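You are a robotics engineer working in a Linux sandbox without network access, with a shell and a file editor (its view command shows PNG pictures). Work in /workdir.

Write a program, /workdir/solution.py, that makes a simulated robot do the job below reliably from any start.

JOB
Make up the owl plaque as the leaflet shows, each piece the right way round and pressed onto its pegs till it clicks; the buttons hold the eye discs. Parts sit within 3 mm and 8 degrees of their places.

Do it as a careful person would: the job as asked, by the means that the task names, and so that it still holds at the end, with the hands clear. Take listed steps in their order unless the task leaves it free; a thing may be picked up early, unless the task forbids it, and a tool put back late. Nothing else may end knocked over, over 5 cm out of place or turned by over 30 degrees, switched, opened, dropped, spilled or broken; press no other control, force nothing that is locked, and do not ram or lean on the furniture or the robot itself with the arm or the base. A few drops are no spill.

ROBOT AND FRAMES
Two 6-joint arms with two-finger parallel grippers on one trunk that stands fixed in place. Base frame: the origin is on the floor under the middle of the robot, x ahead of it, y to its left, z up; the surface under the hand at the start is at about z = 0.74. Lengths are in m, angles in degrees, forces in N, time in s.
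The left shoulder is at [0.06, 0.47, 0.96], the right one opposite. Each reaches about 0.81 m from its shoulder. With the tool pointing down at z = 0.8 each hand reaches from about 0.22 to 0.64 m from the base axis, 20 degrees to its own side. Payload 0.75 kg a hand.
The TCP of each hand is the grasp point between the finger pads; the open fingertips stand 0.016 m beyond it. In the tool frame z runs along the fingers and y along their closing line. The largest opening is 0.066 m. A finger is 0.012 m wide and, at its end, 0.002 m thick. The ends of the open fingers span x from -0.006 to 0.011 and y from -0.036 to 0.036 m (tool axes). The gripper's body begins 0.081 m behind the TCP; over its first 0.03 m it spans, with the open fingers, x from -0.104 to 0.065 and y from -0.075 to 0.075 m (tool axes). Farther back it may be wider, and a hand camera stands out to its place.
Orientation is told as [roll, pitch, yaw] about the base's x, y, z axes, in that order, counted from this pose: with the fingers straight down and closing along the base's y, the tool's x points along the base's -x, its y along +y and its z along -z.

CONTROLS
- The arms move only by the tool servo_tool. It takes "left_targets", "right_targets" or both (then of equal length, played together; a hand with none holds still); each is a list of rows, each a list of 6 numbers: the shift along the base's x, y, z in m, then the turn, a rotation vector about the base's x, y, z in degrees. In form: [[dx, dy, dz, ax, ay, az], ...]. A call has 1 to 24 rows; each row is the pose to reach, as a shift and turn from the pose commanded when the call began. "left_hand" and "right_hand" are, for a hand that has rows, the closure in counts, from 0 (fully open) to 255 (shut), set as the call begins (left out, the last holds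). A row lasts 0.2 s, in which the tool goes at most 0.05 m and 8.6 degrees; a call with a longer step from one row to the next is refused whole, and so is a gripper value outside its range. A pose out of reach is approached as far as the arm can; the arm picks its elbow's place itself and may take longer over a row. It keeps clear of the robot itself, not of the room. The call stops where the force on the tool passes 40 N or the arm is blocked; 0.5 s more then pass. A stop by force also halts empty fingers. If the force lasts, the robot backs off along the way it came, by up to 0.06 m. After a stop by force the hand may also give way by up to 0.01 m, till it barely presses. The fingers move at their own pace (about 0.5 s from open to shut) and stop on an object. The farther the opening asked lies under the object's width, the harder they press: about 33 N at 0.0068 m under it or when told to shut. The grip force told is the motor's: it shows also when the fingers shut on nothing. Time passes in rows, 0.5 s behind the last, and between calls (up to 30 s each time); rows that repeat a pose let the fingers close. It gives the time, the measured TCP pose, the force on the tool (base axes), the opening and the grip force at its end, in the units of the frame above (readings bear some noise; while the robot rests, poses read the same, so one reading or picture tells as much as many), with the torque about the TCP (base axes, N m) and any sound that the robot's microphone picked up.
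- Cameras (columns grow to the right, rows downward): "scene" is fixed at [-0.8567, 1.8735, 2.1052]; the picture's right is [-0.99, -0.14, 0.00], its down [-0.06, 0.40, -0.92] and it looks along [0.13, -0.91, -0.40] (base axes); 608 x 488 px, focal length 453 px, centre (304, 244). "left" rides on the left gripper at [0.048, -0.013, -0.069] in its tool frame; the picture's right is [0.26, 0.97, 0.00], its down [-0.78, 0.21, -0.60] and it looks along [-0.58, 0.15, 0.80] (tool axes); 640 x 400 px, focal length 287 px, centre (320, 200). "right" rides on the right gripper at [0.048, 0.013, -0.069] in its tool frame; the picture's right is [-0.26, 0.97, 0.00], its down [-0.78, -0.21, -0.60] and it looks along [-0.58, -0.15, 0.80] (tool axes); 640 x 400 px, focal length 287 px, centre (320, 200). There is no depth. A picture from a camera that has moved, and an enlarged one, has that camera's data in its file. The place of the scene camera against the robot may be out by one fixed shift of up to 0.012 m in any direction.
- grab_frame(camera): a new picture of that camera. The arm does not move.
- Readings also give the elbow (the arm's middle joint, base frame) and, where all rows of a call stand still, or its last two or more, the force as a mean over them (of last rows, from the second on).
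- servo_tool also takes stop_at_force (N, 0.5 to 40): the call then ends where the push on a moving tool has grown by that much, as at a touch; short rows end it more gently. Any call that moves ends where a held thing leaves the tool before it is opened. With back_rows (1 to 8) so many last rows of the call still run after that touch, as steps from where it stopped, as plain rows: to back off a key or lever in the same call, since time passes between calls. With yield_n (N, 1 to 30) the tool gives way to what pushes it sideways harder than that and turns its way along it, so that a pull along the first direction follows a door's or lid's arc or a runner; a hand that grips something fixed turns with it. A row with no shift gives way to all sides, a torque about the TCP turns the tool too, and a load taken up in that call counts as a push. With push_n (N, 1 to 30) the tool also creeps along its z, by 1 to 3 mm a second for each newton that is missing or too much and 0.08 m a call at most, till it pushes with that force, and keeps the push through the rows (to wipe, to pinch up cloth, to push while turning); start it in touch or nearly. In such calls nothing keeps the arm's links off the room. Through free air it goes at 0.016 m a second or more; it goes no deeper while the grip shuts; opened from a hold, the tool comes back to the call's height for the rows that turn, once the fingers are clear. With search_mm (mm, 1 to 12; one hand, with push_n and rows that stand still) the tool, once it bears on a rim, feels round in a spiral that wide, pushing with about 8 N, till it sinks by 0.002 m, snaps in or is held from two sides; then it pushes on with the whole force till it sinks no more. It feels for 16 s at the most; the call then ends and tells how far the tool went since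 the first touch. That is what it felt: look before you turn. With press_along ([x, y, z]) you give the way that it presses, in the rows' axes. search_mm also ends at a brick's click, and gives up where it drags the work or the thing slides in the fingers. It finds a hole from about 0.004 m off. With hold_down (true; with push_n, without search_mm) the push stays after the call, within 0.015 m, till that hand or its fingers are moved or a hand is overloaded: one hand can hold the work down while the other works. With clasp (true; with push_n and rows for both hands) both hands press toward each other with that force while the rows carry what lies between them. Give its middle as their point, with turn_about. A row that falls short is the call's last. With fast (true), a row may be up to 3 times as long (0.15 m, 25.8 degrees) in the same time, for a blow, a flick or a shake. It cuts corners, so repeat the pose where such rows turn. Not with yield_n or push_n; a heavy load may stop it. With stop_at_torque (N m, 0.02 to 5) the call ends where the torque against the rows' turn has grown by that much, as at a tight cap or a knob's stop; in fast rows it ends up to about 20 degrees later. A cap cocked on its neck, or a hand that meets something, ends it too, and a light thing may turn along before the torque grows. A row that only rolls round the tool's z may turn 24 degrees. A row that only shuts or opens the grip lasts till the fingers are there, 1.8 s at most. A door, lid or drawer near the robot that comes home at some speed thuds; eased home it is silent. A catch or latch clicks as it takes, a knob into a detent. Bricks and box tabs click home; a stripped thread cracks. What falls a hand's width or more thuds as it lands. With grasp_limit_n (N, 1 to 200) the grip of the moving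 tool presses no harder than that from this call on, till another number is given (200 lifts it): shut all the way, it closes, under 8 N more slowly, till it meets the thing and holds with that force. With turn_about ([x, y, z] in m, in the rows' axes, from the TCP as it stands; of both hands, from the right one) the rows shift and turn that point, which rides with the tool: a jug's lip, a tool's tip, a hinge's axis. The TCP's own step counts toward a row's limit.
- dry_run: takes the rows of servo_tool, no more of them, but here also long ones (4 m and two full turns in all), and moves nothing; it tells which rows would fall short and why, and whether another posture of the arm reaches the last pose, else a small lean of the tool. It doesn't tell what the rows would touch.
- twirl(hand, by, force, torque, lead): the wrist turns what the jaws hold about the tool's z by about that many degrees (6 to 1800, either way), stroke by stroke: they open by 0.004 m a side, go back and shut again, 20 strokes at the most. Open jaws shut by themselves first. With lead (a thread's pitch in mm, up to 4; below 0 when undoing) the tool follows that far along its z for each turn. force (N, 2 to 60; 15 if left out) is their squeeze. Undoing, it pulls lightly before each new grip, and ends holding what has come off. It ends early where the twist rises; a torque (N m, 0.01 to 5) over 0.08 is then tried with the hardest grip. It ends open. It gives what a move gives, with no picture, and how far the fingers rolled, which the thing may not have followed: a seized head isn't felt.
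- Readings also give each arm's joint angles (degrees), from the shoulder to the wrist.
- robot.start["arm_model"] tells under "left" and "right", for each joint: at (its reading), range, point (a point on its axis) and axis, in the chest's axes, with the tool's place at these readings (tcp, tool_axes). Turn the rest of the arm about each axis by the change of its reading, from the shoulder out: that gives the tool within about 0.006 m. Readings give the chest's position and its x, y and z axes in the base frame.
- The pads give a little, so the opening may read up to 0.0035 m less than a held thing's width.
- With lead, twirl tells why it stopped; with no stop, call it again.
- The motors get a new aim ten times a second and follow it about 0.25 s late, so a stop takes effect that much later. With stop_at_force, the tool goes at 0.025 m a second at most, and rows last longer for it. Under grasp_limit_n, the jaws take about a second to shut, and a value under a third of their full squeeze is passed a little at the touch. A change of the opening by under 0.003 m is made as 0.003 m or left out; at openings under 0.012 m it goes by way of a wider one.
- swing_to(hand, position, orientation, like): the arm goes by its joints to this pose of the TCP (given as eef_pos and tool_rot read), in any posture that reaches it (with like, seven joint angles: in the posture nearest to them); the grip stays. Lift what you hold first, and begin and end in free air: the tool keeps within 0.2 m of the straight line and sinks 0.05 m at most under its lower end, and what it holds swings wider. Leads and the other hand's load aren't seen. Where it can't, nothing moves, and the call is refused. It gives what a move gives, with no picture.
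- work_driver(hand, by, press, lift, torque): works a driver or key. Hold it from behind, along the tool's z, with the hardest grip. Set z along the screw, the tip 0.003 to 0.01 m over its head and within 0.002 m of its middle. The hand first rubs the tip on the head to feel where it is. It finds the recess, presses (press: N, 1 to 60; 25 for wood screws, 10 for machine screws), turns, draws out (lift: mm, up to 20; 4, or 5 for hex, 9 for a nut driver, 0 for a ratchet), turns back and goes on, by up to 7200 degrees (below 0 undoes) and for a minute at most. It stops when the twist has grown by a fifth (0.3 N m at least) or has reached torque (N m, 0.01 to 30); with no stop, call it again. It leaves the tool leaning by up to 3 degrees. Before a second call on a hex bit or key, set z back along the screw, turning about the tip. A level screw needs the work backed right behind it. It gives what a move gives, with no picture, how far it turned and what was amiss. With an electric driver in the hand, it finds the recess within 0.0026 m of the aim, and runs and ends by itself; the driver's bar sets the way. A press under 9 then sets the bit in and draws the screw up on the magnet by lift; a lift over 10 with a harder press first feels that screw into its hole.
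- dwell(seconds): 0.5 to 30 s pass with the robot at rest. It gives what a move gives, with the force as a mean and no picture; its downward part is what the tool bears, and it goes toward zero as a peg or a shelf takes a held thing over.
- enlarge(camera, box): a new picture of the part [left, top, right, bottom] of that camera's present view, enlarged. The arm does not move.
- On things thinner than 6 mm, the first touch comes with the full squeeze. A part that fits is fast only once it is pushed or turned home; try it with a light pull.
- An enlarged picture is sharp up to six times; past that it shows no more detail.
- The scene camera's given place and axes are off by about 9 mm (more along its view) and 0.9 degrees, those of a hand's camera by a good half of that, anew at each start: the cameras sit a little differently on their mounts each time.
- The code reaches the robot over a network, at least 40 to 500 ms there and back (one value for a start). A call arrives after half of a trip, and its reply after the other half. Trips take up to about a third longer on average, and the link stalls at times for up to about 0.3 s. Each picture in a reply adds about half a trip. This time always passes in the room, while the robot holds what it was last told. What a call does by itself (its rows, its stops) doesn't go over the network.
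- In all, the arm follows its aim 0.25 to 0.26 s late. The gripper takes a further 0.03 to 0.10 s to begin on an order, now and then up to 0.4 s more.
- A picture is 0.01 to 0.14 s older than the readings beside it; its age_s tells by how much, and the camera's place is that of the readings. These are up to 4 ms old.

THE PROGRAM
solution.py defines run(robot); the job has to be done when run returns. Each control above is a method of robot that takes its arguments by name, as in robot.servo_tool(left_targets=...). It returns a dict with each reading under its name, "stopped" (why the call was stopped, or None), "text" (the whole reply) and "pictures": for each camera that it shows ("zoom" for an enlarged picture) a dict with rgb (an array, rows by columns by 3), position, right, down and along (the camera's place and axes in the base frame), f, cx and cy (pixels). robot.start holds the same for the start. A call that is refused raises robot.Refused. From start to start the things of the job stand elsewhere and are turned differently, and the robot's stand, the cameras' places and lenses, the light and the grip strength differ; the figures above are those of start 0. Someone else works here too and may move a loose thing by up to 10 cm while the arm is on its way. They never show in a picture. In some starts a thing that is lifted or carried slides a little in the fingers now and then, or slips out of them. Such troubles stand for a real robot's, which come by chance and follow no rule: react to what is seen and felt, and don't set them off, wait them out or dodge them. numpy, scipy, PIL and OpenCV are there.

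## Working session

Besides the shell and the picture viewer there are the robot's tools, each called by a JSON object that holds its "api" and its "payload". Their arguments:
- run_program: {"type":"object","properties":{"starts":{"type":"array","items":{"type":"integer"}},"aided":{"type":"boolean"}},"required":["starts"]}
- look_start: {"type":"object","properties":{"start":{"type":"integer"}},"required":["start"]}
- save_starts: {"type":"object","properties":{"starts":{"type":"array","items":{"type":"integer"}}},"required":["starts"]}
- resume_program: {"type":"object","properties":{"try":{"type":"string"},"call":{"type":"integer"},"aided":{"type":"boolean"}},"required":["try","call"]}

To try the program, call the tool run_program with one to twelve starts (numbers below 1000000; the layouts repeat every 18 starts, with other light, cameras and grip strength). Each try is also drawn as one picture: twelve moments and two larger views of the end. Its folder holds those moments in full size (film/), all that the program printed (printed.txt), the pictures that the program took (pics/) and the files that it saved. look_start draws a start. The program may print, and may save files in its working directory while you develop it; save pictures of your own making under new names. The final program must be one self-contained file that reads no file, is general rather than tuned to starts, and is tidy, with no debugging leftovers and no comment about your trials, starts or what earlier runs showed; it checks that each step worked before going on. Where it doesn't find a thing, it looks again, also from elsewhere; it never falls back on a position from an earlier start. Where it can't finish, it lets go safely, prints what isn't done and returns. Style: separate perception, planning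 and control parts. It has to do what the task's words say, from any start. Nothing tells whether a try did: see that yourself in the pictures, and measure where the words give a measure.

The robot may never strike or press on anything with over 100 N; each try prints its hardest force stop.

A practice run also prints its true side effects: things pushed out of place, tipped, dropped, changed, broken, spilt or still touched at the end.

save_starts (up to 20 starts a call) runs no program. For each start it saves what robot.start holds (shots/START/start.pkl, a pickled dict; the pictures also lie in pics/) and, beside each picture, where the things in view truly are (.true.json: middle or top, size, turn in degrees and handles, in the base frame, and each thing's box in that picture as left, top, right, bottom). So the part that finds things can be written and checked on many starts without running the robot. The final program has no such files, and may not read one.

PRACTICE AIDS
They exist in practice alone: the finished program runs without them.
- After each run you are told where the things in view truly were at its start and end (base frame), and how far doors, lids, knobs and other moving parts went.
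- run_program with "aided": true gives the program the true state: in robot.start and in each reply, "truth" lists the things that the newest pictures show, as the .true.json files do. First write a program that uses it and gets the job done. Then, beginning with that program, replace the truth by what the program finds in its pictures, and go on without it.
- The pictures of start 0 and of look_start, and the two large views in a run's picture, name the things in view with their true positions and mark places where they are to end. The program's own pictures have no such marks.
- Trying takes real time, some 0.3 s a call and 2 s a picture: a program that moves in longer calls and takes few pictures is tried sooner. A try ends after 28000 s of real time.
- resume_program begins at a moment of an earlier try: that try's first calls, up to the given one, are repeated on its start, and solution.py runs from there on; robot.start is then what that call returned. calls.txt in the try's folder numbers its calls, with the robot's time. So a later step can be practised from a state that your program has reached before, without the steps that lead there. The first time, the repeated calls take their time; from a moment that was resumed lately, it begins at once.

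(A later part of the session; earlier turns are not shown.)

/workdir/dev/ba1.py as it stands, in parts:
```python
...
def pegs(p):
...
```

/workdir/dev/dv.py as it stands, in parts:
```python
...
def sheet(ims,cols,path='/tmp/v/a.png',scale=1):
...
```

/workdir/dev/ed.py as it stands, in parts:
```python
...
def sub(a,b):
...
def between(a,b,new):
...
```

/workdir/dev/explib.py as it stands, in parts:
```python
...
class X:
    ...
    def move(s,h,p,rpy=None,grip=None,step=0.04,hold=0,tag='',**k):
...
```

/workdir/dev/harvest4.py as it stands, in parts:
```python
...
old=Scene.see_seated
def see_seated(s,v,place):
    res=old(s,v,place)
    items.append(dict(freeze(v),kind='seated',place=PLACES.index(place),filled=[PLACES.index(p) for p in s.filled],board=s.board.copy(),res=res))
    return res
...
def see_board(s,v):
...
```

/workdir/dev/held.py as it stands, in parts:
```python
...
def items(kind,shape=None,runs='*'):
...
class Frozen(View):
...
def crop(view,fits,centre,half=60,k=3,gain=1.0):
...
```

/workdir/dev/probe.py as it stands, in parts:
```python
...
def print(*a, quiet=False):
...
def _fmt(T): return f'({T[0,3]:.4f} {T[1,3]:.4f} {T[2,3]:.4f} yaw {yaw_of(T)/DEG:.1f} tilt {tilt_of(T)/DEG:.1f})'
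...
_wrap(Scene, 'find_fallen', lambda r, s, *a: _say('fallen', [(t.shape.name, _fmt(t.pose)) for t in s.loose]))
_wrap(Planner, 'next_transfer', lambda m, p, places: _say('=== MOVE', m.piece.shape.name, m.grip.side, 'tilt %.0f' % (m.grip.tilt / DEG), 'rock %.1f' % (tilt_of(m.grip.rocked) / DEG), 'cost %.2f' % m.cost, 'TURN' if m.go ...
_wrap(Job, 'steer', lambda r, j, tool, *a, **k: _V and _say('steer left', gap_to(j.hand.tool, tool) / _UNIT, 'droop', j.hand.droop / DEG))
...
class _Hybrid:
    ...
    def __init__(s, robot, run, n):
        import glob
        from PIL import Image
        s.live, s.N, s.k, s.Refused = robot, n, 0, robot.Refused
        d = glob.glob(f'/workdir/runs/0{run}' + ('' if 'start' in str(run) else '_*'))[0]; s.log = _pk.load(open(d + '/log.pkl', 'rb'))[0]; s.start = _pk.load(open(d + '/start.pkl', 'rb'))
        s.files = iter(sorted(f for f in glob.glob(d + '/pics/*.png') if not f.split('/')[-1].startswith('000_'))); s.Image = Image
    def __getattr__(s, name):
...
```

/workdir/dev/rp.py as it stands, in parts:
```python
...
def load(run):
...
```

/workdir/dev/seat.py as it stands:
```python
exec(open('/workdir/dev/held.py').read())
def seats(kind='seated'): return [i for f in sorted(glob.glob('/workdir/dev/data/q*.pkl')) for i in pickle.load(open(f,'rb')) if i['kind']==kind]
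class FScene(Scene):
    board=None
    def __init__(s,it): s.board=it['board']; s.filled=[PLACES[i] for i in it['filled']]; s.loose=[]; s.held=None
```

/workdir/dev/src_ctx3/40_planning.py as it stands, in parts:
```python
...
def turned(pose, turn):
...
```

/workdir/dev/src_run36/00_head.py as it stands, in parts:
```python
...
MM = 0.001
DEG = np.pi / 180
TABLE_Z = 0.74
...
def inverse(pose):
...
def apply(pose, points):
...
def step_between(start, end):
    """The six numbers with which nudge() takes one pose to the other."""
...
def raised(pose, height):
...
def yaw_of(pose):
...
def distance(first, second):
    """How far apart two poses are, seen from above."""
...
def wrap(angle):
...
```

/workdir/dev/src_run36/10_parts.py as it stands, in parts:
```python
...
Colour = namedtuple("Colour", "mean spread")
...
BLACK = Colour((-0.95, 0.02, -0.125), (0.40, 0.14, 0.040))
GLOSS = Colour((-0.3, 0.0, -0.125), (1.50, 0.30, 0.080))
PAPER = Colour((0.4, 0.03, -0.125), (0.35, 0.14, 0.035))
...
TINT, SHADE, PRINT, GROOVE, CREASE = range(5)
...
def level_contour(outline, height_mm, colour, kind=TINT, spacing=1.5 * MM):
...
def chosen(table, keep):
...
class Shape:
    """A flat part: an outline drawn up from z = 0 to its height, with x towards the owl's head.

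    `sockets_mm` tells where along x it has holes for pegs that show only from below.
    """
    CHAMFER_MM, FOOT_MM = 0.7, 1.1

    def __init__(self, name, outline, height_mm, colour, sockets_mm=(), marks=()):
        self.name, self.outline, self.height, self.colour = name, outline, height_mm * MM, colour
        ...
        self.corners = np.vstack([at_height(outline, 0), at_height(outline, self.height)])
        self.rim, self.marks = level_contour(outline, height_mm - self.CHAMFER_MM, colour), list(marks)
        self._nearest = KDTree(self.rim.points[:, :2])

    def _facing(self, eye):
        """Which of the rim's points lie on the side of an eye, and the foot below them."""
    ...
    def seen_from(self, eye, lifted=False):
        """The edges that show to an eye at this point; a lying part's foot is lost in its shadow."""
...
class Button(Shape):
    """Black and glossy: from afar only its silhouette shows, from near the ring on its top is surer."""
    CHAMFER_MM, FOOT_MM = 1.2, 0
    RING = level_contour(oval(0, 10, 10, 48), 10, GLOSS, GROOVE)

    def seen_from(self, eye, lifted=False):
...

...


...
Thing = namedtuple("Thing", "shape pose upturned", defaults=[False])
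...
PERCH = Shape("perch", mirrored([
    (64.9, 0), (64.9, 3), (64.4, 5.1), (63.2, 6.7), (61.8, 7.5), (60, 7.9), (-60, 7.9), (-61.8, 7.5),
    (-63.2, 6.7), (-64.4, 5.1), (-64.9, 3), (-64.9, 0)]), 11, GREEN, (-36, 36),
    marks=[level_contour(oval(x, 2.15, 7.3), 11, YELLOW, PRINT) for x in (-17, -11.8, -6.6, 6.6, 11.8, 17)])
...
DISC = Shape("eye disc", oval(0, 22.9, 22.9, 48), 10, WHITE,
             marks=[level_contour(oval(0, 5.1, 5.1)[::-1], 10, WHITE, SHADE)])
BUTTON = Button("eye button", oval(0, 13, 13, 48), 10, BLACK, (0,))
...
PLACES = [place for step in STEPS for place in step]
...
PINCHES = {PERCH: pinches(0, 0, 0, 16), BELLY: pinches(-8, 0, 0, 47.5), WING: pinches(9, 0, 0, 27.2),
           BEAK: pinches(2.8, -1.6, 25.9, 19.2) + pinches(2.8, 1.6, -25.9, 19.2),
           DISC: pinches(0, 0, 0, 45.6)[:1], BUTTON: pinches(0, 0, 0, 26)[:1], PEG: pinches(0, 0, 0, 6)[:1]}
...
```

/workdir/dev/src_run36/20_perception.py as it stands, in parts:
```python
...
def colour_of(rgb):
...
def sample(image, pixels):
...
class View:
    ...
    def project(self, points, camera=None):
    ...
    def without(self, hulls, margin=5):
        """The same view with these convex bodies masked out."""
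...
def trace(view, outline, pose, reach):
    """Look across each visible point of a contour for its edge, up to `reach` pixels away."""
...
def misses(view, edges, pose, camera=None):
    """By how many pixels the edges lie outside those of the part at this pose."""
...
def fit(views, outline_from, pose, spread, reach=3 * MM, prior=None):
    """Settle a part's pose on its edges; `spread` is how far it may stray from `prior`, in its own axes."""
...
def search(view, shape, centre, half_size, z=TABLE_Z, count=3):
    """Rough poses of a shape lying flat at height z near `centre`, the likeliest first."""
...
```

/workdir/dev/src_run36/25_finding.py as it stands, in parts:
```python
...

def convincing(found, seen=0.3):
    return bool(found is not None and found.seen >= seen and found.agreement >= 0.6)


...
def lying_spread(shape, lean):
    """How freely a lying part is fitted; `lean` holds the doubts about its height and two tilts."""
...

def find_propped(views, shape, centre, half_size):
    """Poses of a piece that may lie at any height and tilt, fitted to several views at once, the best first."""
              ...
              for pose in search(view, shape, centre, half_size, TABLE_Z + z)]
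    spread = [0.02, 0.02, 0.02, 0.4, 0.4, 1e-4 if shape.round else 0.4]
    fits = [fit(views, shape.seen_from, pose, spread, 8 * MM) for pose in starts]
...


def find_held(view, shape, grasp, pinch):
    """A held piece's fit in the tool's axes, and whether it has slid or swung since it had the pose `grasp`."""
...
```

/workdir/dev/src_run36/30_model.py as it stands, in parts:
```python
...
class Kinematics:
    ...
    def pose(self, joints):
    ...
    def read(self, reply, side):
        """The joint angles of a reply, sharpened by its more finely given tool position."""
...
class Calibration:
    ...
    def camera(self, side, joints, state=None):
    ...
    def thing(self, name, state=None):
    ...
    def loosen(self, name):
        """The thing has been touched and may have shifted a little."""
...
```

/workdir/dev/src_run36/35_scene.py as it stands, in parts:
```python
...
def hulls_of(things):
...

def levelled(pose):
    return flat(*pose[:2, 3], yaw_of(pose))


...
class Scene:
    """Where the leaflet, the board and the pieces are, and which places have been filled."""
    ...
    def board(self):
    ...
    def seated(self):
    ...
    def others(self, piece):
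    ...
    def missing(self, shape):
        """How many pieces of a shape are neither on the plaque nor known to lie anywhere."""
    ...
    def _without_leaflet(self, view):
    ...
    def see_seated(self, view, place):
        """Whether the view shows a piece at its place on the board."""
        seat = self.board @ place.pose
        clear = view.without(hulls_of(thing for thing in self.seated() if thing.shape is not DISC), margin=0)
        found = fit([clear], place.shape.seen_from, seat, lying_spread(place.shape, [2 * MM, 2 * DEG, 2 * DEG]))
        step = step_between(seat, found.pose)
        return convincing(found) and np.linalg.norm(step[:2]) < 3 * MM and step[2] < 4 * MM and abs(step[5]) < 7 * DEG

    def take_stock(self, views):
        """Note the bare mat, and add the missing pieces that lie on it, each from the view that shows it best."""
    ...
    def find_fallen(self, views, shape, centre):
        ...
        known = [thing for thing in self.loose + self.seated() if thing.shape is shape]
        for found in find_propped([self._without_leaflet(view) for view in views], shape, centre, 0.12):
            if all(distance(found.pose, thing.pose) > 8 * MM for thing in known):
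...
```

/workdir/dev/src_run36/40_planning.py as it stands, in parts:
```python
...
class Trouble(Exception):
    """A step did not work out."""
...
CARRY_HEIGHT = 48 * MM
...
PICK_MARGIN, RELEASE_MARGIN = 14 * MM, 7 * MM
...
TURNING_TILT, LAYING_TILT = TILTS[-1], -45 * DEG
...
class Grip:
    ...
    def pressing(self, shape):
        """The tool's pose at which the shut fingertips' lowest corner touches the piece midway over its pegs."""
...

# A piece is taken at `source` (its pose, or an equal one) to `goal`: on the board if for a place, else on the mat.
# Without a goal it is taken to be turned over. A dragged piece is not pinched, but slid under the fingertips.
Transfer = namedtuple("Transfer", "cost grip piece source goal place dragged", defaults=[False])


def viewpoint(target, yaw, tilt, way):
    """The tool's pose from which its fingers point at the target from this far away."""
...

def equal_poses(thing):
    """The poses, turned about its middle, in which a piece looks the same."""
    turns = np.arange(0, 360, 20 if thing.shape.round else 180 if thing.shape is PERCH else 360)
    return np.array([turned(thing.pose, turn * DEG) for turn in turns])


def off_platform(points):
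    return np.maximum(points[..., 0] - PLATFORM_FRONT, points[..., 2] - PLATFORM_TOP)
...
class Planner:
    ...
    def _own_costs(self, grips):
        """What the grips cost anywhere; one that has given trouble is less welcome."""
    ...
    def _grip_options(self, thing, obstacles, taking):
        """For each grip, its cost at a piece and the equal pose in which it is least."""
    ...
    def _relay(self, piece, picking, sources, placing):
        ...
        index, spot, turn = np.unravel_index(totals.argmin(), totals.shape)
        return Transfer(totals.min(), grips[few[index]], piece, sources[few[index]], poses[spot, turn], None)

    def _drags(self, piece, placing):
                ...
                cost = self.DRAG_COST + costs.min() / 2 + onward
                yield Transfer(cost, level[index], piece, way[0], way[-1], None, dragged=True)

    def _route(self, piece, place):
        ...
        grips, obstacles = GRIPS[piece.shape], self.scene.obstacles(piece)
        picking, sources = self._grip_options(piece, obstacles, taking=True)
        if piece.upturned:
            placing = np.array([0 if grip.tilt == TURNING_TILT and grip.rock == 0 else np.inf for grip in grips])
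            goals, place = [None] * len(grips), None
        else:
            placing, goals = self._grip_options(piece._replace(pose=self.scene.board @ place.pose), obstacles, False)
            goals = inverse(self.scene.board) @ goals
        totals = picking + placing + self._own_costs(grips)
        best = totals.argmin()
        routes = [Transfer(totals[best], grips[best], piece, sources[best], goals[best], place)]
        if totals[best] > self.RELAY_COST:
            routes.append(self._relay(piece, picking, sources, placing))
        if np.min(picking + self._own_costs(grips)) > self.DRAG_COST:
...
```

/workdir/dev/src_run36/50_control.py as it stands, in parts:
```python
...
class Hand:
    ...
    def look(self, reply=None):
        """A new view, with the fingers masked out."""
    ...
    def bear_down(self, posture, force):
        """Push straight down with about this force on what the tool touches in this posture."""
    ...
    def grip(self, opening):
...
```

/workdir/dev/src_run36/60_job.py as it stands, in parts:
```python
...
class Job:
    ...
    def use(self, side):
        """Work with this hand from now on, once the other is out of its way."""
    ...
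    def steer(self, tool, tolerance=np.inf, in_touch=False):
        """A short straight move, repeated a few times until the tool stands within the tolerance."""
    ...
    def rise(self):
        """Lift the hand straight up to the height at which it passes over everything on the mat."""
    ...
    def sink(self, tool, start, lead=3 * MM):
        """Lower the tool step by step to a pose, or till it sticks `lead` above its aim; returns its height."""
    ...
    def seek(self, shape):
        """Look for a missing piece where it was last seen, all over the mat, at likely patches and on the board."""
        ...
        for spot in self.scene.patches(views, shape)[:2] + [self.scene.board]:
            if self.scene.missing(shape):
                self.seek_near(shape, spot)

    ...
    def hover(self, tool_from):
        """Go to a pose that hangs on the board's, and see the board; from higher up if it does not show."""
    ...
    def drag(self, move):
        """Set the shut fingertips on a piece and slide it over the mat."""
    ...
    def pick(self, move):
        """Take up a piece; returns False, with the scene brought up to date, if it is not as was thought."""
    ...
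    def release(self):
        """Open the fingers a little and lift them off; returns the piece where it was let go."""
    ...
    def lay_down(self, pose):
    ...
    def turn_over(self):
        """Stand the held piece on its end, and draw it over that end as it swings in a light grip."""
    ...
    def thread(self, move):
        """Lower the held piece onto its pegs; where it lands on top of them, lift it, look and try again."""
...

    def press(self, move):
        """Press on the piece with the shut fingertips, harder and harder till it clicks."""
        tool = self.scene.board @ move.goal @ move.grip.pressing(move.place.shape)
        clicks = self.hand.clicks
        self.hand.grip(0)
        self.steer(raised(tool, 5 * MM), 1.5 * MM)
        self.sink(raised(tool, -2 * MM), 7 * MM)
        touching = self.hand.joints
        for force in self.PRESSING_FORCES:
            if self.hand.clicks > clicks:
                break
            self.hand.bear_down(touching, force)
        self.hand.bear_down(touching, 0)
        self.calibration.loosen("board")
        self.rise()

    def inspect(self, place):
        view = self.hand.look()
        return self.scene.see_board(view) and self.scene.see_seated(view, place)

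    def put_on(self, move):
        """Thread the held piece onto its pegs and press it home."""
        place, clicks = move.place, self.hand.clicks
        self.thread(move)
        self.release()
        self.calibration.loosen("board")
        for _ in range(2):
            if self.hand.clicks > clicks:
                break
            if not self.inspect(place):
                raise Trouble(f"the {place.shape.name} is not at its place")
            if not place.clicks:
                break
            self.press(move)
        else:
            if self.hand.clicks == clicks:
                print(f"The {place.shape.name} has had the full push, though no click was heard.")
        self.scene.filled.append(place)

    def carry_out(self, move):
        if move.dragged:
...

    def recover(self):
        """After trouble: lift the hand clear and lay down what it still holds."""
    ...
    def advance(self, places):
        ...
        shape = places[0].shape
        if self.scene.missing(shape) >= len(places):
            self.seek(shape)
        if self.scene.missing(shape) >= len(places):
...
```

View /tmp/v/a.png

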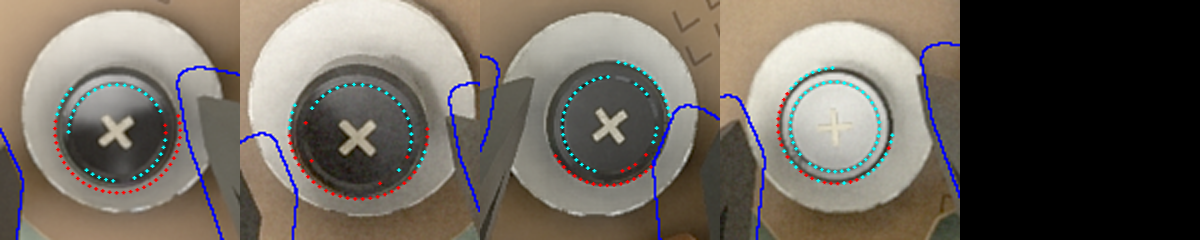

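```bash
cd /workdir && cat > /tmp/t5.py <<'E'
exec(open('/workdir/dev/seat.py').read())
for it in pickle.load(open('/workdir/dev/data/seats.pkl','rb')):
    place=PLACES[it['place']]
    if place.shape is not BUTTON: continue
    v=Frozen(it); sc=FScene(it); seat=sc.board@place.pose
    f=fit([v],place.shape.seen_from,seat,lying_spread(place.shape,[2*MM,2*DEG,2*DEG]))
    eye=apply(inverse(f.pose),v.camera[:3,3]); far=~BUTTON._facing(eye)[0]; pts=BUTTON.rim.points[far]; o=BUTTON.rim.outward[far]
    c=[colour_of(sample(v.image,v.project(apply(f.pose,pts+o*k*MM))[None]))[0] for k in (-1,1.2)]
    print(it['run'],it['n'],'%.2f'%f.agreement,'in',np.median(c[0],0),'min %.2f'%c[0][:,0].min(),'out',np.median(c[1],0))
E
python /tmp/t5.py; ls -la dev/data | head -50
```

```text
30_start12 521 0.51 in [-0.97  0.09 -0.12] min -1.63 out [-0.5   0.08 -0.11]
30_start12 595 0.99 in [-0.87  0.01 -0.12] min -1.04 out [ 0.18  0.01 -0.12]
30_start16 531 0.99 in [-0.92  0.12 -0.13] min -1.39 out [ 0.16  0.01 -0.13]
30_start16 572 0.91 in [-1.06  0.14 -0.11] min -1.67 out [ 0.05  0.01 -0.13]
30_start17 454 0.98 in [-0.58  0.08 -0.14] min -0.83 out [ 0.73 -0.01 -0.13]
30_start17 616 1.00 in [-0.47 -0.02 -0.14] min -0.66 out [ 0.65 -0.04 -0.12]
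30_start4 780 1.00 in [-0.67 -0.02 -0.15] min -0.92 out [ 0.34  0.01 -0.15]
34_start3 364 1.00 in [-0.53 -0.06 -0.11] min -0.81 out [ 0.69 -0.01 -0.12]
34_start3 422 0.97 in [-0.62 -0.01 -0.13] min -1.11 out [ 0.18  0.06 -0.12]
34_start55 373 0.89 in [-1.08  0.1  -0.11] min -1.39 out [-0.19  0.07 -0.11]
34_start56 563 1.00 in [-0.83 -0.01 -0.14] min -0.89 out [ 0.39 -0.   -0.13]
34_start56 621 1.00 in [-0.71 -0.02 -0.13] min -0.84 out [ 0.44 -0.02 -0.13]
34_start57 452 0.91 in [-0.66  0.09 -0.14] min -0.79 out [ 0.42 -0.03 -0.15]
34_start57 491 0.98 in [-0.34  0.05 -0.14] min -0.63 out [ 0.48  0.12 -0.13]
34_start58 374 0.85 in [-1.05  0.02 -0.14] min -1.53 out [ 0.04  0.01 -0.13]
34_start59 452 0.91 in [-0.44 -0.03 -0.15] min -0.69 out [ 0.19 -0.02 -0.13]
34_start7 487 0.99 in [-0.72  0.08 -0.12] min -0.92 out [ 0.18  0.05 -0.13]
34_start7 523 0.99 in [-0.95  0.08 -0.09] min -1.12 out [ 0.09  0.05 -0.12]
36_start54 508 0.96 in [-0.89  0.08 -0.12] min -1.11 out [ 0.29  0.03 -0.14]
36_start54 544 0.88 in [-0.98  0.03 -0.13] min -1.68 out [ 0.09  0.04 -0.12]
36_start60 468 0.49 in [-1.25  0.11 -0.12] min -1.59 out [-0.32  0.04 -0.13]
36_start60 1169 0.92 in [-0.34 -0.01 -0.13] min -0.72 out [ 0.39 -0.03 -0.13]
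36_start61 451 0.98 in [-0.66  0.08 -0.11] min -0.97 out [ 0.26  0.02 -0.13]
36_start62 450 0.94 in [-0.69 -0.   -0.13] min -0.98 out [-0.    0.   -0.12]
36_start62 484 0.96 in [-0.62  0.01 -0.12] min -0.99 out [ 0.21 -0.01 -0.12]
36_start63 356 0.98 in [-0.62  0.07 -0.12] min -0.92 out [ 0.7  -0.02 -0.14]
36_start63 394 0.64 in [-1.28  0.08 -0.13] min -1.64 out [-0.28  0.03 -0.13]
36_start64 468 0.96 in [-0.72  0.09 -0.12] min -0.86 out [ 0.16  0.06 -0.13]
36_start64 520 0.98 in [-0.9   0.03 -0.14] min -1.03 out [ 0.3   0.   -0.13]
36_start65 452 0.92 in [-1.04  0.16 -0.11] min -1.41 out [ 0.07  0.02 -0.13]
36_start65 494 0.79 in [-0.48 -0.03 -0.13] min -0.84 out [-0.07  0.01 -0.13]
36_start66 412 0.99 in [-0.74  0.1  -0.11] min -1.03 out [ 0.31  0.02 -0.13]
36_start66 547 0.98 in [-0.97  0.09 -0.1 ] min -1.17 out [ 0.14  0.03 -0.12]
total 69652
drwxr-xr-x  2 agent agent    4096 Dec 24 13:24 .
drwxr-xr-x 13 agent agent    4096 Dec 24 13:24 ..
-rw-r--r--  1 agent agent 1690377 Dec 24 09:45 029_start0.pkl
-rw-r--r--  1 agent agent 1126255 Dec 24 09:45 029_start1.pkl
-rw-r--r--  1 agent agent 1191812 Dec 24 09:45 029_start10.pkl
-rw-r--r--  1 agent agent 1590306 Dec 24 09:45 029_start11.pkl
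-rw-r--r--  1 agent agent 1257696 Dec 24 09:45 029_start14.pkl
-rw-r--r--  1 agent agent 1756460 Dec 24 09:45 029_start2.pkl
-rw-r--r--  1 agent agent 1523438 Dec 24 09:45 029_start5.pkl
-rw-r--r--  1 agent agent 1822811 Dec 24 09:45 029_start6.pkl
-rw-r--r--  1 agent agent 1158592 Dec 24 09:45 029_start7.pkl
-rw-r--r--  1 agent agent 1158565 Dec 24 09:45 029_start8.pkl
-rw-r--r--  1 agent agent 1025686 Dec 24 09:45 029_start9.pkl
-rw-r--r--  1 agent agent 1079529 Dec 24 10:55 p029_start0.pkl
-rw-r--r--  1 agent agent 1471972 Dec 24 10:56 p029_start1.pkl
-rw-r--r--  1 agent agent 1079589 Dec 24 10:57 p029_start10.pkl
-rw-r--r--  1 agent agent 1079563 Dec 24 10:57 p029_start11.pkl
-rw-r--r--  1 agent agent 1275794 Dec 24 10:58 p029_start14.pkl
-rw-r--r--  1 agent agent   98393 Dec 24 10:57 p029_start15.pkl
-rw-r--r--  1 agent agent 1177641 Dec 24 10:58 p029_start2.pkl
-rw-r--r--  1 agent agent 1014120 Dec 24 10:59 p029_start5.pkl
-rw-r--r--  1 agent agent 1210346 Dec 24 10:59 p029_start6.pkl
-rw-r--r--  1 agent agent 1373850 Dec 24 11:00 p029_start7.pkl
-rw-r--r--  1 agent agent  883311 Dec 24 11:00 p029_start8.pkl
-rw-r--r--  1 agent agent  883305 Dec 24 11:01 p029_start9.pkl
-rw-r--r--  1 agent agent 1210376 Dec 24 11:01 p030_start12.pkl
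-rw-r--r--  1 agent agent 1112302 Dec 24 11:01 p030_start13.pkl
-rw-r--r--  1 agent agent 1079587 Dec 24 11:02 p030_start15.pkl
-rw-r--r--  1 agent agent  883369 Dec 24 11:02 p030_start16.pkl
-rw-r--r--  1 agent agent 1079557 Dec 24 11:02 p030_start17.pkl
-rw-r--r--  1 agent agent  131097 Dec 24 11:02 p030_start3.pkl
-rw-r--r--  1 agent agent 1210352 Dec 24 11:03 p030_start4.pkl
-rw-r--r--  1 agent agent 1737158 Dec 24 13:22 q034_start3.pkl
-rw-r--r--  1 agent agent 1016600 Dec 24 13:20 q034_start55.pkl
-rw-r--r--  1 agent agent 2591194 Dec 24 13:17 q034_start56.pkl
-rw-r--r--  1 agent agent  327331 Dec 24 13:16 q034_start57.pkl
-rw-r--r--  1 agent agent 1508002 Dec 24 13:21 q034_start58.pkl
-rw-r--r--  1 agent agent 2031478 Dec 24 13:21 q034_start59.pkl
-rw-r--r--  1 agent agent 2000735 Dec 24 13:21 q034_start7.pkl
-rw-r--r--  1 agent agent 2425310 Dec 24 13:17 q036_start54.pkl
-rw-r--r--  1 agent agent 1409966 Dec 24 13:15 q036_start60.pkl
-rw-r--r--  1 agent agent 1672413 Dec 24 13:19 q036_start61.pkl
-rw-r--r--  1 agent agent 1442731 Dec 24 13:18 q036_start62.pkl
-rw-r--r--  1 agent agent 1736157 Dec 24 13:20 q036_start63.pkl
-rw-r--r--  1 agent agent 2196161 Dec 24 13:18 q036_start64.pkl
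-rw-r--r--  1 agent agent 1868928 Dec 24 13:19 q036_start65.pkl
-rw-r--r--  1 agent agent 1736617 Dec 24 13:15 q036_start66.pkl
-rw-r--r--  1 agent agent       5 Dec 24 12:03 s029_start0.pkl
-rw-r--r--  1 agent agent  307325 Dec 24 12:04 s029_start1.pkl
```

```bash
cd /workdir && cat > /tmp/t6.py <<'E'
exec(open('/workdir/dev/seat.py').read())
U=np.array([MM,MM,MM,DEG,DEG,DEG])
S=[i for i in pickle.load(open('/workdir/dev/data/seats.pkl','rb')) if PLACES[i['place']].shape is BUTTON]
Pc=[i for f in sorted(glob.glob('/workdir/dev/data/p0*.pkl')) for i in pickle.load(open(f,'rb')) if i['shape']=='eye button'][::2]
H=[i for f in sorted(glob.glob('/workdir/dev/data/029*.pkl')) for i in pickle.load(open(f,'rb')) if i['kind']=='held' and i['shape']=='eye button'][::3]
print(len(S),len(Pc),len(H),H[0].keys())
VS,VP,VH=([Frozen(i) for i in L] for L in (S,Pc,H))
base={}
for mean,spread in (-0.95,0.4),(-1.3,0.5),(-1.5,0.5),(-1.6,0.6):
    BUTTON.rim.mean[:,0]=mean; BUTTON.rim.spread[:,0]=spread
    res={'seat':[fit([v],BUTTON.seen_from,i['board']@PLACES[i['place']].pose,lying_spread(BUTTON,[2*MM,2*DEG,2*DEG])) for i,v in zip(S,VS)],
     'piece':[fit([v],BUTTON.seen_from,i['pose'],lying_spread(BUTTON,[.5*MM,.3*DEG,.3*DEG])) for i,v in zip(Pc,VP)],
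     'held':[find_held(v,BUTTON,i['grasp'],PINCHES[BUTTON][0])[0] for i,v in zip(H,VH)]}
    for k,fs in res.items():
        base.setdefault(k,fs); a=np.array([f.agreement for f in fs]); d=np.array([np.linalg.norm(f.pose[:3,3]-b.pose[:3,3]) for f,b in zip(fs,base[k])])/MM
        print(mean,spread,k,'agr mean %.2f'%a.mean(),np.sort(a)[:4],'shift mean %.2f max %.2f'%(d.mean(),d.max()))
E
python /tmp/t6.py; cat dev/harvest3.py | tail -12
```

```text
33 58 25 dict_keys(['file', 'n', 'run', 'side', 'tool', 'camera', 'focal', 'centre', 'mat', 'hidden', 'kind', 'shape', 'grasp', 'first', 'take', 'board', 'filled', 'ok', 'after', 'slid'])
-0.95 0.4 seat agr mean 0.92 [0.49 0.51 0.64 0.79] shift mean 0.00 max 0.00
-0.95 0.4 piece agr mean 0.87 [0.64 0.67 0.71 0.72] shift mean 0.00 max 0.00
-0.95 0.4 held agr mean 0.92 [0.66 0.72 0.74 0.76] shift mean 0.00 max 0.00
-1.3 0.5 seat agr mean 0.92 [0.43 0.62 0.74 0.82] shift mean 0.09 max 1.89
-1.3 0.5 piece agr mean 0.88 [0.65 0.69 0.71 0.72] shift mean 0.02 max 0.13
-1.3 0.5 held agr mean 0.93 [0.71 0.75 0.78 0.8 ] shift mean 0.01 max 0.03
-1.5 0.5 seat agr mean 0.93 [0.57 0.63 0.72 0.82] shift mean 0.17 max 3.85
-1.5 0.5 piece agr mean 0.88 [0.64 0.68 0.68 0.69] shift mean 0.03 max 0.17
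-1.5 0.5 held agr mean 0.93 [0.75 0.75 0.82 0.82] shift mean 0.01 max 0.03
-1.6 0.6 seat agr mean 0.91 [0.55 0.59 0.7  0.78] shift mean 0.24 max 3.98
-1.6 0.6 piece agr mean 0.88 [0.64 0.69 0.7  0.71] shift mean 0.02 max 0.17
-1.6 0.6 held agr mean 0.93 [0.74 0.75 0.79 0.8 ] shift mean 0.01 max 0.03
def take_stock(s,views):
    its=[]
    for view in views:
        clear = s._without_leaflet(view.without(hulls_of(s.seated() + s.loose), margin=0))
        its.append(dict(freeze(clear),kind='stock',shape=None,lean=s.calibration.lean(clear, flat(*s.MIDDLE, 0)),at=r.n,board=s.board.copy(),missing={p.name:s.missing(p) for p in PIECES}))
    old(s,views)
    for it in its: it['loose']=[(t.shape.name,t.pose.copy()) for t in s.loose]
    items.extend(its)
Scene.take_stock=take_stock
try: Job(r).run()
except Exception as e: print('ended',repr(e))
pickle.dump(items,open(f'/workdir/dev/data/s{RUN}.pkl','wb')); print(RUN,len(items),r.n,len(log))
```

```bash
cd /workdir && cat > /tmp/t7.py <<'E'
exec(open('/workdir/dev/seat.py').read())
S=[i for i in pickle.load(open('/workdir/dev/data/seats.pkl','rb')) if (i['run'],i['n']) in (('30_start12',521),('36_start60',468),('36_start63',394))]
BUTTON.rim.mean[:,0]=-1.5; BUTTON.rim.spread[:,0]=.5; ims=[]
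for i in S:
    v=Frozen(i); f=fit([v],BUTTON.seen_from,i['board']@PLACES[i['place']].pose,lying_spread(BUTTON,[2*MM,2*DEG,2*DEG]))
    o=BUTTON.seen_from(apply(inverse(f.pose),v.camera[:3,3])); e=trace(v,chosen(o,o.kind==TINT),f.pose,4)
    print(i['run'],f.agreement,step_between(i['board']@PLACES[i['place']].pose,f.pose)[:3]/MM); print(' w',e.weights); print(' miss',misses(v,e,f.pose))
    ims.append(crop(v,[f],f.pose[:3,3],half=45,k=5))
sheet(ims,3)
E
python /tmp/t7.py
```

```text
30_start12 0.566484312582668 [0.04 0.47 0.58]
 w [1.   1.   0.97 0.91 0.88 1.   0.56 0.35 0.08 0.11 0.04 0.21 0.41 0.17 0.   0.1  0.   0.08 0.75 1.   0.54 1.   0.   0.01 0.36 0.27 0.95 0.79 0.46 0.43 0.17 0.49 0.81 0.77 0.87 0.91]
 miss [ 0.43  0.36  0.39  0.45  0.22  0.1   0.27  0.16  0.17  0.19  0.16 -0.   -0.11 -0.   -3.75  3.48 -4.25  0.01 -0.04 -0.13 -0.05 -2.3  -3.75 -0.18 -0.17 -0.   -2.93 -2.99 -2.99 -2.97 -2.99
  0.14  0.22  0.14  0.36  0.55]
36_start60 0.6261748021702871 [-0.01 -0.19  0.88]
 w [1.   1.   1.   1.   0.94 0.79 1.   1.   0.86 0.66 0.   1.   0.06 0.   0.   0.   0.63 0.   1.   0.62 1.   1.   0.14 0.39 0.96 0.94 0.68 0.78 1.   1.   1.   1.   0.99 1.  ]
 miss [ 0.64  0.61  0.53  0.5   0.44 -3.24 -2.95 -2.78 -2.94 -2.41 -3.75 -3.81  2.97 -3.75 -3.75  3.97 -0.08 -3.75 -0.16 -0.25 -1.93  0.14  0.3   0.04 -0.13  0.56 -3.68 -3.12  0.16  0.55  0.43
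  0.14  0.29  0.14]
36_start63 0.8828549245163053 [ 0.1  -0.01  1.33]
 w [1.   1.   1.   1.   1.   0.81 0.58 1.   1.   1.   1.   1.   1.   1.   0.81 1.   1.   1.   0.55 1.   1.   1.   1.   1.   1.   1.   1.   1.   1.   1.  ]
 miss [ 0.28  0.36  0.56  0.32  0.35  0.22  0.36  0.13  0.08  0.18  0.    0.18 -0.1   0.12  0.02 -2.73 -2.8  -2.83 -0.16  0.06  0.07  0.01 -0.03  0.05  0.08  0.15  0.12  0.18  0.19  0.15]
```

View /tmp/v/a.png

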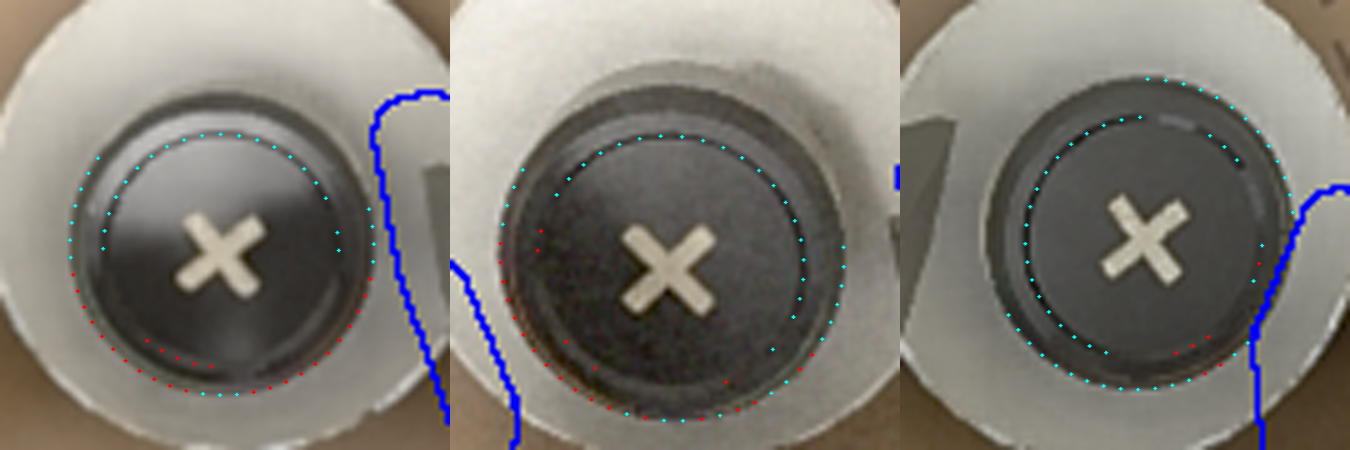

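```bash
cd /workdir && cat > /tmp/t8.py <<'E'
exec(open('/workdir/dev/seat.py').read())
U=np.array([MM,MM,MM,DEG,DEG,DEG])
S=pickle.load(open('/workdir/dev/data/seats.pkl','rb'))
def best(v,sc,place):
    seat=sc.board@place.pose; clear=v.without(hulls_of(t for t in sc.seated() if t.shape is not DISC),margin=0)
    f=fit([clear],place.shape.seen_from,raised(seat,MM),lying_spread(place.shape,[1.5*MM,2*DEG,2*DEG]))
    return f,step_between(seat,f.pose)/U
for dark in 0,1:
    if dark: BUTTON.rim.mean[:,0]=-1.5; BUTTON.rim.spread[:,0]=.5
    pos={}; neg={}
    for it in S:
        v=Frozen(it); sc=FScene(it); k=it['place']
        if not dark or PLACES[k].shape is BUTTON:
            f,st=best(v,sc,PLACES[k]); pos.setdefault(PLACES[k].shape.name,[]).append((f.agreement,np.linalg.norm(st[:2]),st[2],abs(st[5]),it['run'],it['n']))
        sc.filled.append(PLACES[k])
        for j in range(k+1,9):
            if PLACES[j].shape is PLACES[k].shape or (dark and PLACES[j].shape is not BUTTON) or (PLACES[j].shape is BUTTON and j!=k+2): continue
            f,st=best(v,sc,PLACES[j])
            if f.seen>.3: neg.setdefault(PLACES[j].shape.name,[]).append((f.agreement,np.linalg.norm(st[:2]),st[2],abs(st[5])))
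    for n in pos:
        a=np.array([p[:4] for p in pos[n]]); print(dark,n,'POS agr',np.sort(a[:,0])[:3],'xy',np.sort(a[:,1])[-3:],'z',np.sort(a[:,2])[-4:],'yaw',np.sort(a[:,3])[-3:])
        if n in neg: a=np.array(neg[n]); print('     NEG',len(a),a[np.argsort(-a[:,0])[:3]].round(2).tolist())
E
python /tmp/t8.py; cat > /tmp/t9.py <<'E'
exec(open('/workdir/dev/seat.py').read())
I=[i for f in sorted(glob.glob('/workdir/dev/data/s0*.pkl')) for i in pickle.load(open(f,'rb')) if i['missing']['eye button']]
print(len(I)); out=[[],[]]
for i in I:
    v=Frozen(i); true=[p for n,p in i['loose'] if n=='eye button']
    starts=search(v,BUTTON,Scene.MIDDLE,Scene.HALF_SIZE,TABLE_Z,4)
    for dark,(m,s) in enumerate(((-.95,.4),(-1.5,.5))):
        BUTTON.rim.mean[:,0]=m; BUTTON.rim.spread[:,0]=s
        for p in starts:
            f=fit([v],BUTTON.seen_from,p,lying_spread(BUTTON,i['lean']),5*MM)
            if f.seen>=.3: out[dark].append((min([distance(f.pose,t) for t in true]+[1])<.015,f.agreement))
for o in out:
    o=np.array(o); t=o[o[:,0]==1,1]; f=o[o[:,0]==0,1]; print('true',len(t),'mean %.2f'%t.mean(),'pass',(t>=.6).sum(),'false',len(f),'pass',(f>=.6).sum(),np.sort(f)[-6:])
E
python /tmp/t9.py
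```

```text
0 perch POS agr [0.73 0.74 0.75] xy [0.76 0.76 1.48] z [2.04 2.45 2.69 4.57] yaw [0.37 0.45 1.33]
0 belly POS agr [0.71 0.88 0.93] xy [0.58 0.68 0.75] z [1.63 1.7  1.71 2.25] yaw [0.38 0.53 1.12]
     NEG 24 [[0.08, 1.19, 0.96, 5.49], [0.03, 2.77, 1.13, 2.88], [0.02, 1.55, 1.03, 9.87]]
0 beak POS agr [0.6  0.75 0.76] xy [1.45 1.57 1.6 ] z [3.26 3.28 3.86 4.23] yaw [2.17 2.72 7.84]
     NEG 40 [[0.17, 5.11, 1.02, 5.25], [0.12, 3.66, 1.01, 11.07], [0.12, 9.07, 1.04, 2.59]]
0 wing POS agr [0.8  0.83 0.86] xy [1.17 1.22 1.33] z [1.71 2.03 3.03 3.14] yaw [1.08 1.16 1.68]
     NEG 106 [[0.05, 3.13, 0.99, 3.75], [0.04, 4.47, 0.99, 9.7], [0.03, 1.33, 0.98, 4.79]]
0 eye disc POS agr [0.75 0.89 0.91] xy [1.19 1.23 1.25] z [1.51 1.52 1.54 1.99] yaw [0. 0. 0.]
     NEG 132 [[0.14, 1.58, 1.11, 0.0], [0.14, 1.58, 0.86, 0.0], [0.08, 1.07, 0.96, 0.0]]
0 eye button POS agr [0.47 0.48 0.64] xy [0.92 1.14 1.32] z [1.57 1.65 1.68 3.43] yaw [0. 0. 0.]
     NEG 42 [[0.33, 3.1, 1.07, 0.0], [0.32, 2.15, 0.95, 0.0], [0.31, 4.22, 1.06, 0.0]]
1 eye button POS agr [0.54 0.66 0.7 ] xy [0.91 1.14 1.32] z [1.51 1.57 1.61 1.68] yaw [0. 0. 0.]
     NEG 42 [[0.25, 3.37, 1.08, 0.0], [0.22, 2.05, 1.03, 0.0], [0.19, 4.73, 1.18, 0.0]]
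133
true 67 mean 0.88 pass 61 false 331 pass 0 [0.44 0.47 0.47 0.47 0.58 0.58]
true 67 mean 0.93 pass 67 false 333 pass 2 [0.44 0.48 0.5  0.52 0.68 0.7 ]
```

```bash
cd /workdir && cat > /tmp/t9.py <<'E'
exec(open('/workdir/dev/seat.py').read())
I=[i for f in sorted(glob.glob('/workdir/dev/data/s0*.pkl')) for i in pickle.load(open(f,'rb')) if i['missing']['eye button']]
ims=[]; T=[]
BUTTON.rim.mean[:,0]=-1.5; BUTTON.rim.spread[:,0]=.5
for i in I:
    v=Frozen(i); true=[p for n,p in i['loose'] if n=='eye button']
    for p in search(v,BUTTON,Scene.MIDDLE,Scene.HALF_SIZE,TABLE_Z,4):
        f=fit([v],BUTTON.seen_from,p,lying_spread(BUTTON,i['lean']),5*MM)
        ok=min([distance(f.pose,t) for t in true]+[1])<.015
        if f.seen>=.3 and ok: T.append(f.agreement)
        if f.seen>=.3 and not ok and f.agreement>.46:
            print(i['run'],i['n'],f.pose[:2,3],'%.2f %.2f'%(f.seen,f.agreement),[t[:2,3] for t in true]); ims.append(crop(v,[f],f.pose[:3,3],half=40,k=3))
sheet(ims,6); print(np.sort(T)[:10])
E
python /tmp/t9.py
```

```text
030_start17 494 [0.19 0.02] 1.00 0.70 []
030_start17 503 [0.19 0.02] 1.00 0.50 []
030_start17 541 [0.19 0.02] 1.00 0.68 []
030_start17 550 [0.19 0.02] 1.00 0.52 []
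030_start17 558 [0.2  0.02] 1.00 0.48 []
[0.6  0.6  0.64 0.67 0.73 0.73 0.79 0.79 0.8  0.85]
```

View /tmp/v/a.png

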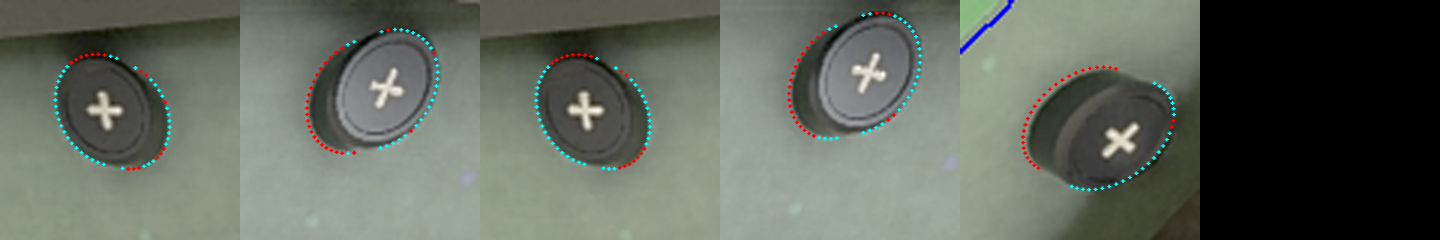

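```bash
cd /workdir && grep -l "full push" runs/*/printed.txt; cat > /tmp/e.py <<'E'
exec(open('/workdir/dev/ed.py').read())
sub('''GLOSS = Colour(''','''DEEP_BLACK = Colour((-1.5, 0.02, -0.125), (0.50, 0.14, 0.040))
GLOSS = Colour(''')
sub('''    CHAMFER_MM, FOOT_MM = 0.7, 1.1
''','''    CHAMFER_MM, FOOT_MM, RIM_COLOUR = 0.7, 1.1, None
''')
sub('''        self.rim, self.marks = level_contour(outline, height_mm - self.CHAMFER_MM, colour), list(marks)
''','''        self.rim = level_contour(outline, height_mm - self.CHAMFER_MM, self.RIM_COLOUR or colour)
        self.marks = list(marks)
''')
sub('''    CHAMFER_MM, FOOT_MM = 1.2, 0
''','''    CHAMFER_MM, FOOT_MM, RIM_COLOUR = 1.2, 0, DEEP_BLACK
''')
between('''def find_propped(''','''    spread = [0.02, 0.02, 0.02''','''def find_propped(views, shape, centre, half_size, likely):
    """Poses of a piece that may lie at any height and tilt, fitted to several views at once, the best first."""
    starts = likely + [pose for view in views for z in (0, 10 * MM, 20 * MM)
                       for pose in search(view, shape, centre, half_size, TABLE_Z + z)]
''')
sub('''        for found in find_propped([self._without_leaflet(view) for view in views], shape, centre, 0.12):''',
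'''        seats = [self.board @ place.pose for place in PLACES if place.shape is shape]
        for found in find_propped([self._without_leaflet(view) for view in views], shape, centre, 0.12, seats):''')
between('''    def see_seated(''','''    def take_stock(''','''    def is_at(self, piece, place):
        """Whether a piece sits on the pegs of a place, pressed home or not."""
        step = step_between(self.board @ place.pose, piece.pose)
        turn = wrap(step[5] * piece.shape.symmetry) / piece.shape.symmetry
        return np.linalg.norm(step[:2]) < 3 * MM and step[2] < 3.5 * MM and (piece.shape.round or abs(turn) < 7 * DEG)

    def see_seated(self, view, place):
        """Whether the view shows a piece at its place on the board."""
        clear = view.without(hulls_of(thing for thing in self.seated() if thing.shape is not DISC), margin=0)
        found = fit([clear], place.shape.seen_from, raised(self.board @ place.pose, MM),
                    lying_spread(place.shape, [1.5 * MM, 2 * DEG, 2 * DEG]))
        return convincing(found, agreement=0.4) and self.is_at(Thing(place.shape, found.pose), place)

''')
sub('''def convincing(found, seen=0.3):
    return bool(found is not None and found.seen >= seen and found.agreement >= 0.6)''','''def convincing(found, seen=0.3, agreement=0.6):
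    return bool(found is not None and found.seen >= seen and found.agreement >= agreement)''')
sub('''        step = step_between(self.board @ place.pose, piece.pose)
        turn = wrap(step[5] * piece.shape.symmetry) / piece.shape.symmetry
        return np.linalg.norm(step[:2]) < 3 * MM and step[2] < 3.5 * MM and (piece.shape.round or abs(turn) < 7 * DEG)
''','''        seat = self.board @ place.pose
        turn = 0 if piece.shape.round else np.abs(wrap(yaw_of(equal_poses(piece)) - yaw_of(seat))).min()
        return distance(piece.pose, seat) < 3 * MM and abs(piece.pose[2, 3] - seat[2, 3]) < 3.5 * MM and turn < 7 * DEG
''')
EQ='''def equal_poses(thing):
    """The poses, turned about its middle, in which a piece looks the same."""
    turns = np.arange(0, 360, 20 if thing.shape.round else 180 if thing.shape is PERCH else 360)
    return np.array([turned(thing.pose, turn * DEG) for turn in turns])


'''
sub(EQ,'')
sub('def levelled(pose):',EQ+'def levelled(pose):')

between('''# A piece is taken at `source`''','''def viewpoint(''','''# A piece is taken at `source` (its pose, or an equal one) to `goal`: on the board if for a place, else on the mat.
Transfer = namedtuple("Transfer", "cost action grip piece source goal place", defaults=[None, None])
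PUT_ON, PRESS, LAY_DOWN, TURN_OVER, DRAG = "put on", "press", "lay down", "turn over", "drag"


''')
sub('''Transfer(totals.min(), grips[few[index]], piece, sources[few[index]], poses[spot, turn], None)''',
    '''Transfer(totals.min(), LAY_DOWN, grips[few[index]], piece, sources[few[index]], poses[spot, turn])''')
sub('''Transfer(cost, level[index], piece, way[0], way[-1], None, dragged=True)''','''Transfer(cost, DRAG, level[index], piece, way[0], way[-1])''')
between('''        picking, sources = self._grip_options(piece, obstacles, taking=True)
        if piece.upturned:''','''        if totals[best] > self.RELAY_COST:''','''        picking, sources = self._grip_options(piece, obstacles, taking=True)
        placing, goals = self._grip_options(piece._replace(pose=self.scene.board @ place.pose), obstacles, False)
        action = PRESS if self.scene.is_at(piece, place) else TURN_OVER if piece.upturned else PUT_ON
        if action == TURN_OVER:
            placing = np.array([0 if grip.tilt == TURNING_TILT and grip.rock == 0 else np.inf for grip in grips])
        totals = placing + self._own_costs(grips) + (0 if action == PRESS else picking)
        best = totals.argmin()
        goal = inverse(self.scene.board) @ goals[best]
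        routes = [Transfer(totals[best], action, grips[best], piece, sources[best], goal, place)]
        if action == PRESS:
            return routes[0]._replace(cost=0 if totals[best] < np.inf else np.inf)
''')
between('''    def press(self, move):''','''    def recover(self):''','''    def press(self, move):
        """Press on the piece with the shut fingertips, harder and harder; returns whether it has clicked."""
        tool = self.scene.board @ move.goal @ move.grip.pressing(move.place.shape)
        clicks = self.hand.clicks
        self.hand.grip(0)
        self.steer(raised(tool, 5 * MM), 1.5 * MM)
        self.sink(raised(tool, -2 * MM), 7 * MM)
        touching = self.hand.joints
        for force in self.PRESSING_FORCES:
            if self.hand.clicks > clicks:
                break
            self.hand.bear_down(touching, force)
        self.hand.bear_down(touching, 0)
        self.calibration.loosen("board")
        self.rise()
        return self.hand.clicks > clicks

    def inspect(self, place):
        view = self.hand.look()
        if not (self.scene.see_board(view) and self.scene.see_seated(view, place)):
            raise Trouble(f"the {place.shape.name} is not seen at its place")

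    def press_home(self, move):
        """Press till the piece clicks; if it stays silent twice though it is seen at its place, it was home."""
        for _ in range(2):
            if not move.place.clicks or self.press(move):
                return
            self.inspect(move.place)
        print(f"The {move.place.shape.name} has had the full push, though no click was heard.")

    def put_on(self, move):
        """Thread the held piece onto its pegs and press it home."""
        clicks = self.hand.clicks
        self.thread(move)
        self.release()
        self.calibration.loosen("board")
        if self.hand.clicks == clicks:
            self.inspect(move.place)
            self.press_home(move)
        self.scene.filled.append(move.place)

    def press_found(self, move):
        """Press home a piece that was found sitting on its pegs."""
        self.scene.loose, self.last_seen[move.piece.shape] = self.scene.others(move.piece), move.piece.pose
        self.use(move.grip.side)
        self.hand.grip(move.grip.pinch.width + RELEASE_MARGIN)
        self.hover(lambda: raised(self.scene.board @ move.goal @ move.grip.leaving.pose, CARRY_HEIGHT))
        self.press_home(move)
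        self.scene.filled.append(move.place)

    def carry_out(self, move):
        if move.action == PRESS:
            self.press_found(move)
        elif move.action == DRAG:
            self.drag(move)
        elif self.pick(move):
            if move.action == TURN_OVER:
                self.turn_over()
            elif move.action == LAY_DOWN:
                self.lay_down(move.goal)
            else:
                self.put_on(move)

''')
sub('''        if self.scene.missing(shape) >= len(places):
            self.seek(shape)''','''        if self.scene.missing(shape):
            self.seek(shape)''')
sub("""'TURN' if m.goal is None else 'DRAG ' + _fmt(m.goal) if m.dragged else 'RELAY ' + _fmt(m.goal) if m.place is None else ''""","""'' if m.action == PUT_ON else m.action.upper() + ' ' + _fmt(m.goal)""")
sub("""sorted(f for f in glob.glob(d + '/pics/*.png') if not f.split('/')[-1].startswith('000_'))""","""sorted((f for f in glob.glob(d + '/pics/*.png') if not f.split('/')[-1].startswith('000_')), key=lambda f: int(f.split('/')[-1].split('_')[0]))""")
E
python /tmp/e.py; sed -i "s/+('DRAG '.*/+m.action+' '+fm(m.goal)/" dev/s54.py; sed -n '/def _route/,/def board_shift/p' dev/src/40_planning.py; awk 'length>120' dev/src/*.py
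```

```text
    def _route(self, piece, place):
        """The next move that brings a piece to its place, with the cost of the whole way."""
        grips, obstacles = GRIPS[piece.shape], self.scene.obstacles(piece)
        picking, sources = self._grip_options(piece, obstacles, taking=True)
        placing, goals = self._grip_options(piece._replace(pose=self.scene.board @ place.pose), obstacles, False)
        action = PRESS if self.scene.is_at(piece, place) else TURN_OVER if piece.upturned else PUT_ON
        if action == TURN_OVER:
            placing = np.array([0 if grip.tilt == TURNING_TILT and grip.rock == 0 else np.inf for grip in grips])
        totals = placing + self._own_costs(grips) + (0 if action == PRESS else picking)
        best = totals.argmin()
        goal = inverse(self.scene.board) @ goals[best]
        routes = [Transfer(totals[best], action, grips[best], piece, sources[best], goal, place)]
        if action == PRESS:
            return routes[0]._replace(cost=0 if totals[best] < np.inf else np.inf)
        if totals[best] > self.RELAY_COST:
            routes.append(self._relay(piece, picking, sources, placing))
        if np.min(picking + self._own_costs(grips)) > self.DRAG_COST:
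            routes.extend(self._drags(piece, placing))
        return min(routes, key=lambda route: route.cost)

    def next_transfer(self, places):
        """Pair the loose pieces with these places, all for the same shape, and return the easiest move."""
        pieces = [piece for piece in self.scene.loose if piece.shape is places[0].shape]
        routes = [[self._route(piece, place) for place in places] for piece in pieces]
        pairing = min(([row[column] for row, column in zip(routes, order)]
                       for order in itertools.permutations(range(len(places)))),
                      key=lambda moves: sum(min(move.cost, 100) for move in moves))
        move = min(pairing, key=lambda option: option.cost)
        if move.cost == np.inf:
            raise Trouble(f"neither arm can take the {places[0].shape.name} to its place")
        return move

    def board_shift(self, place, drawn):
```

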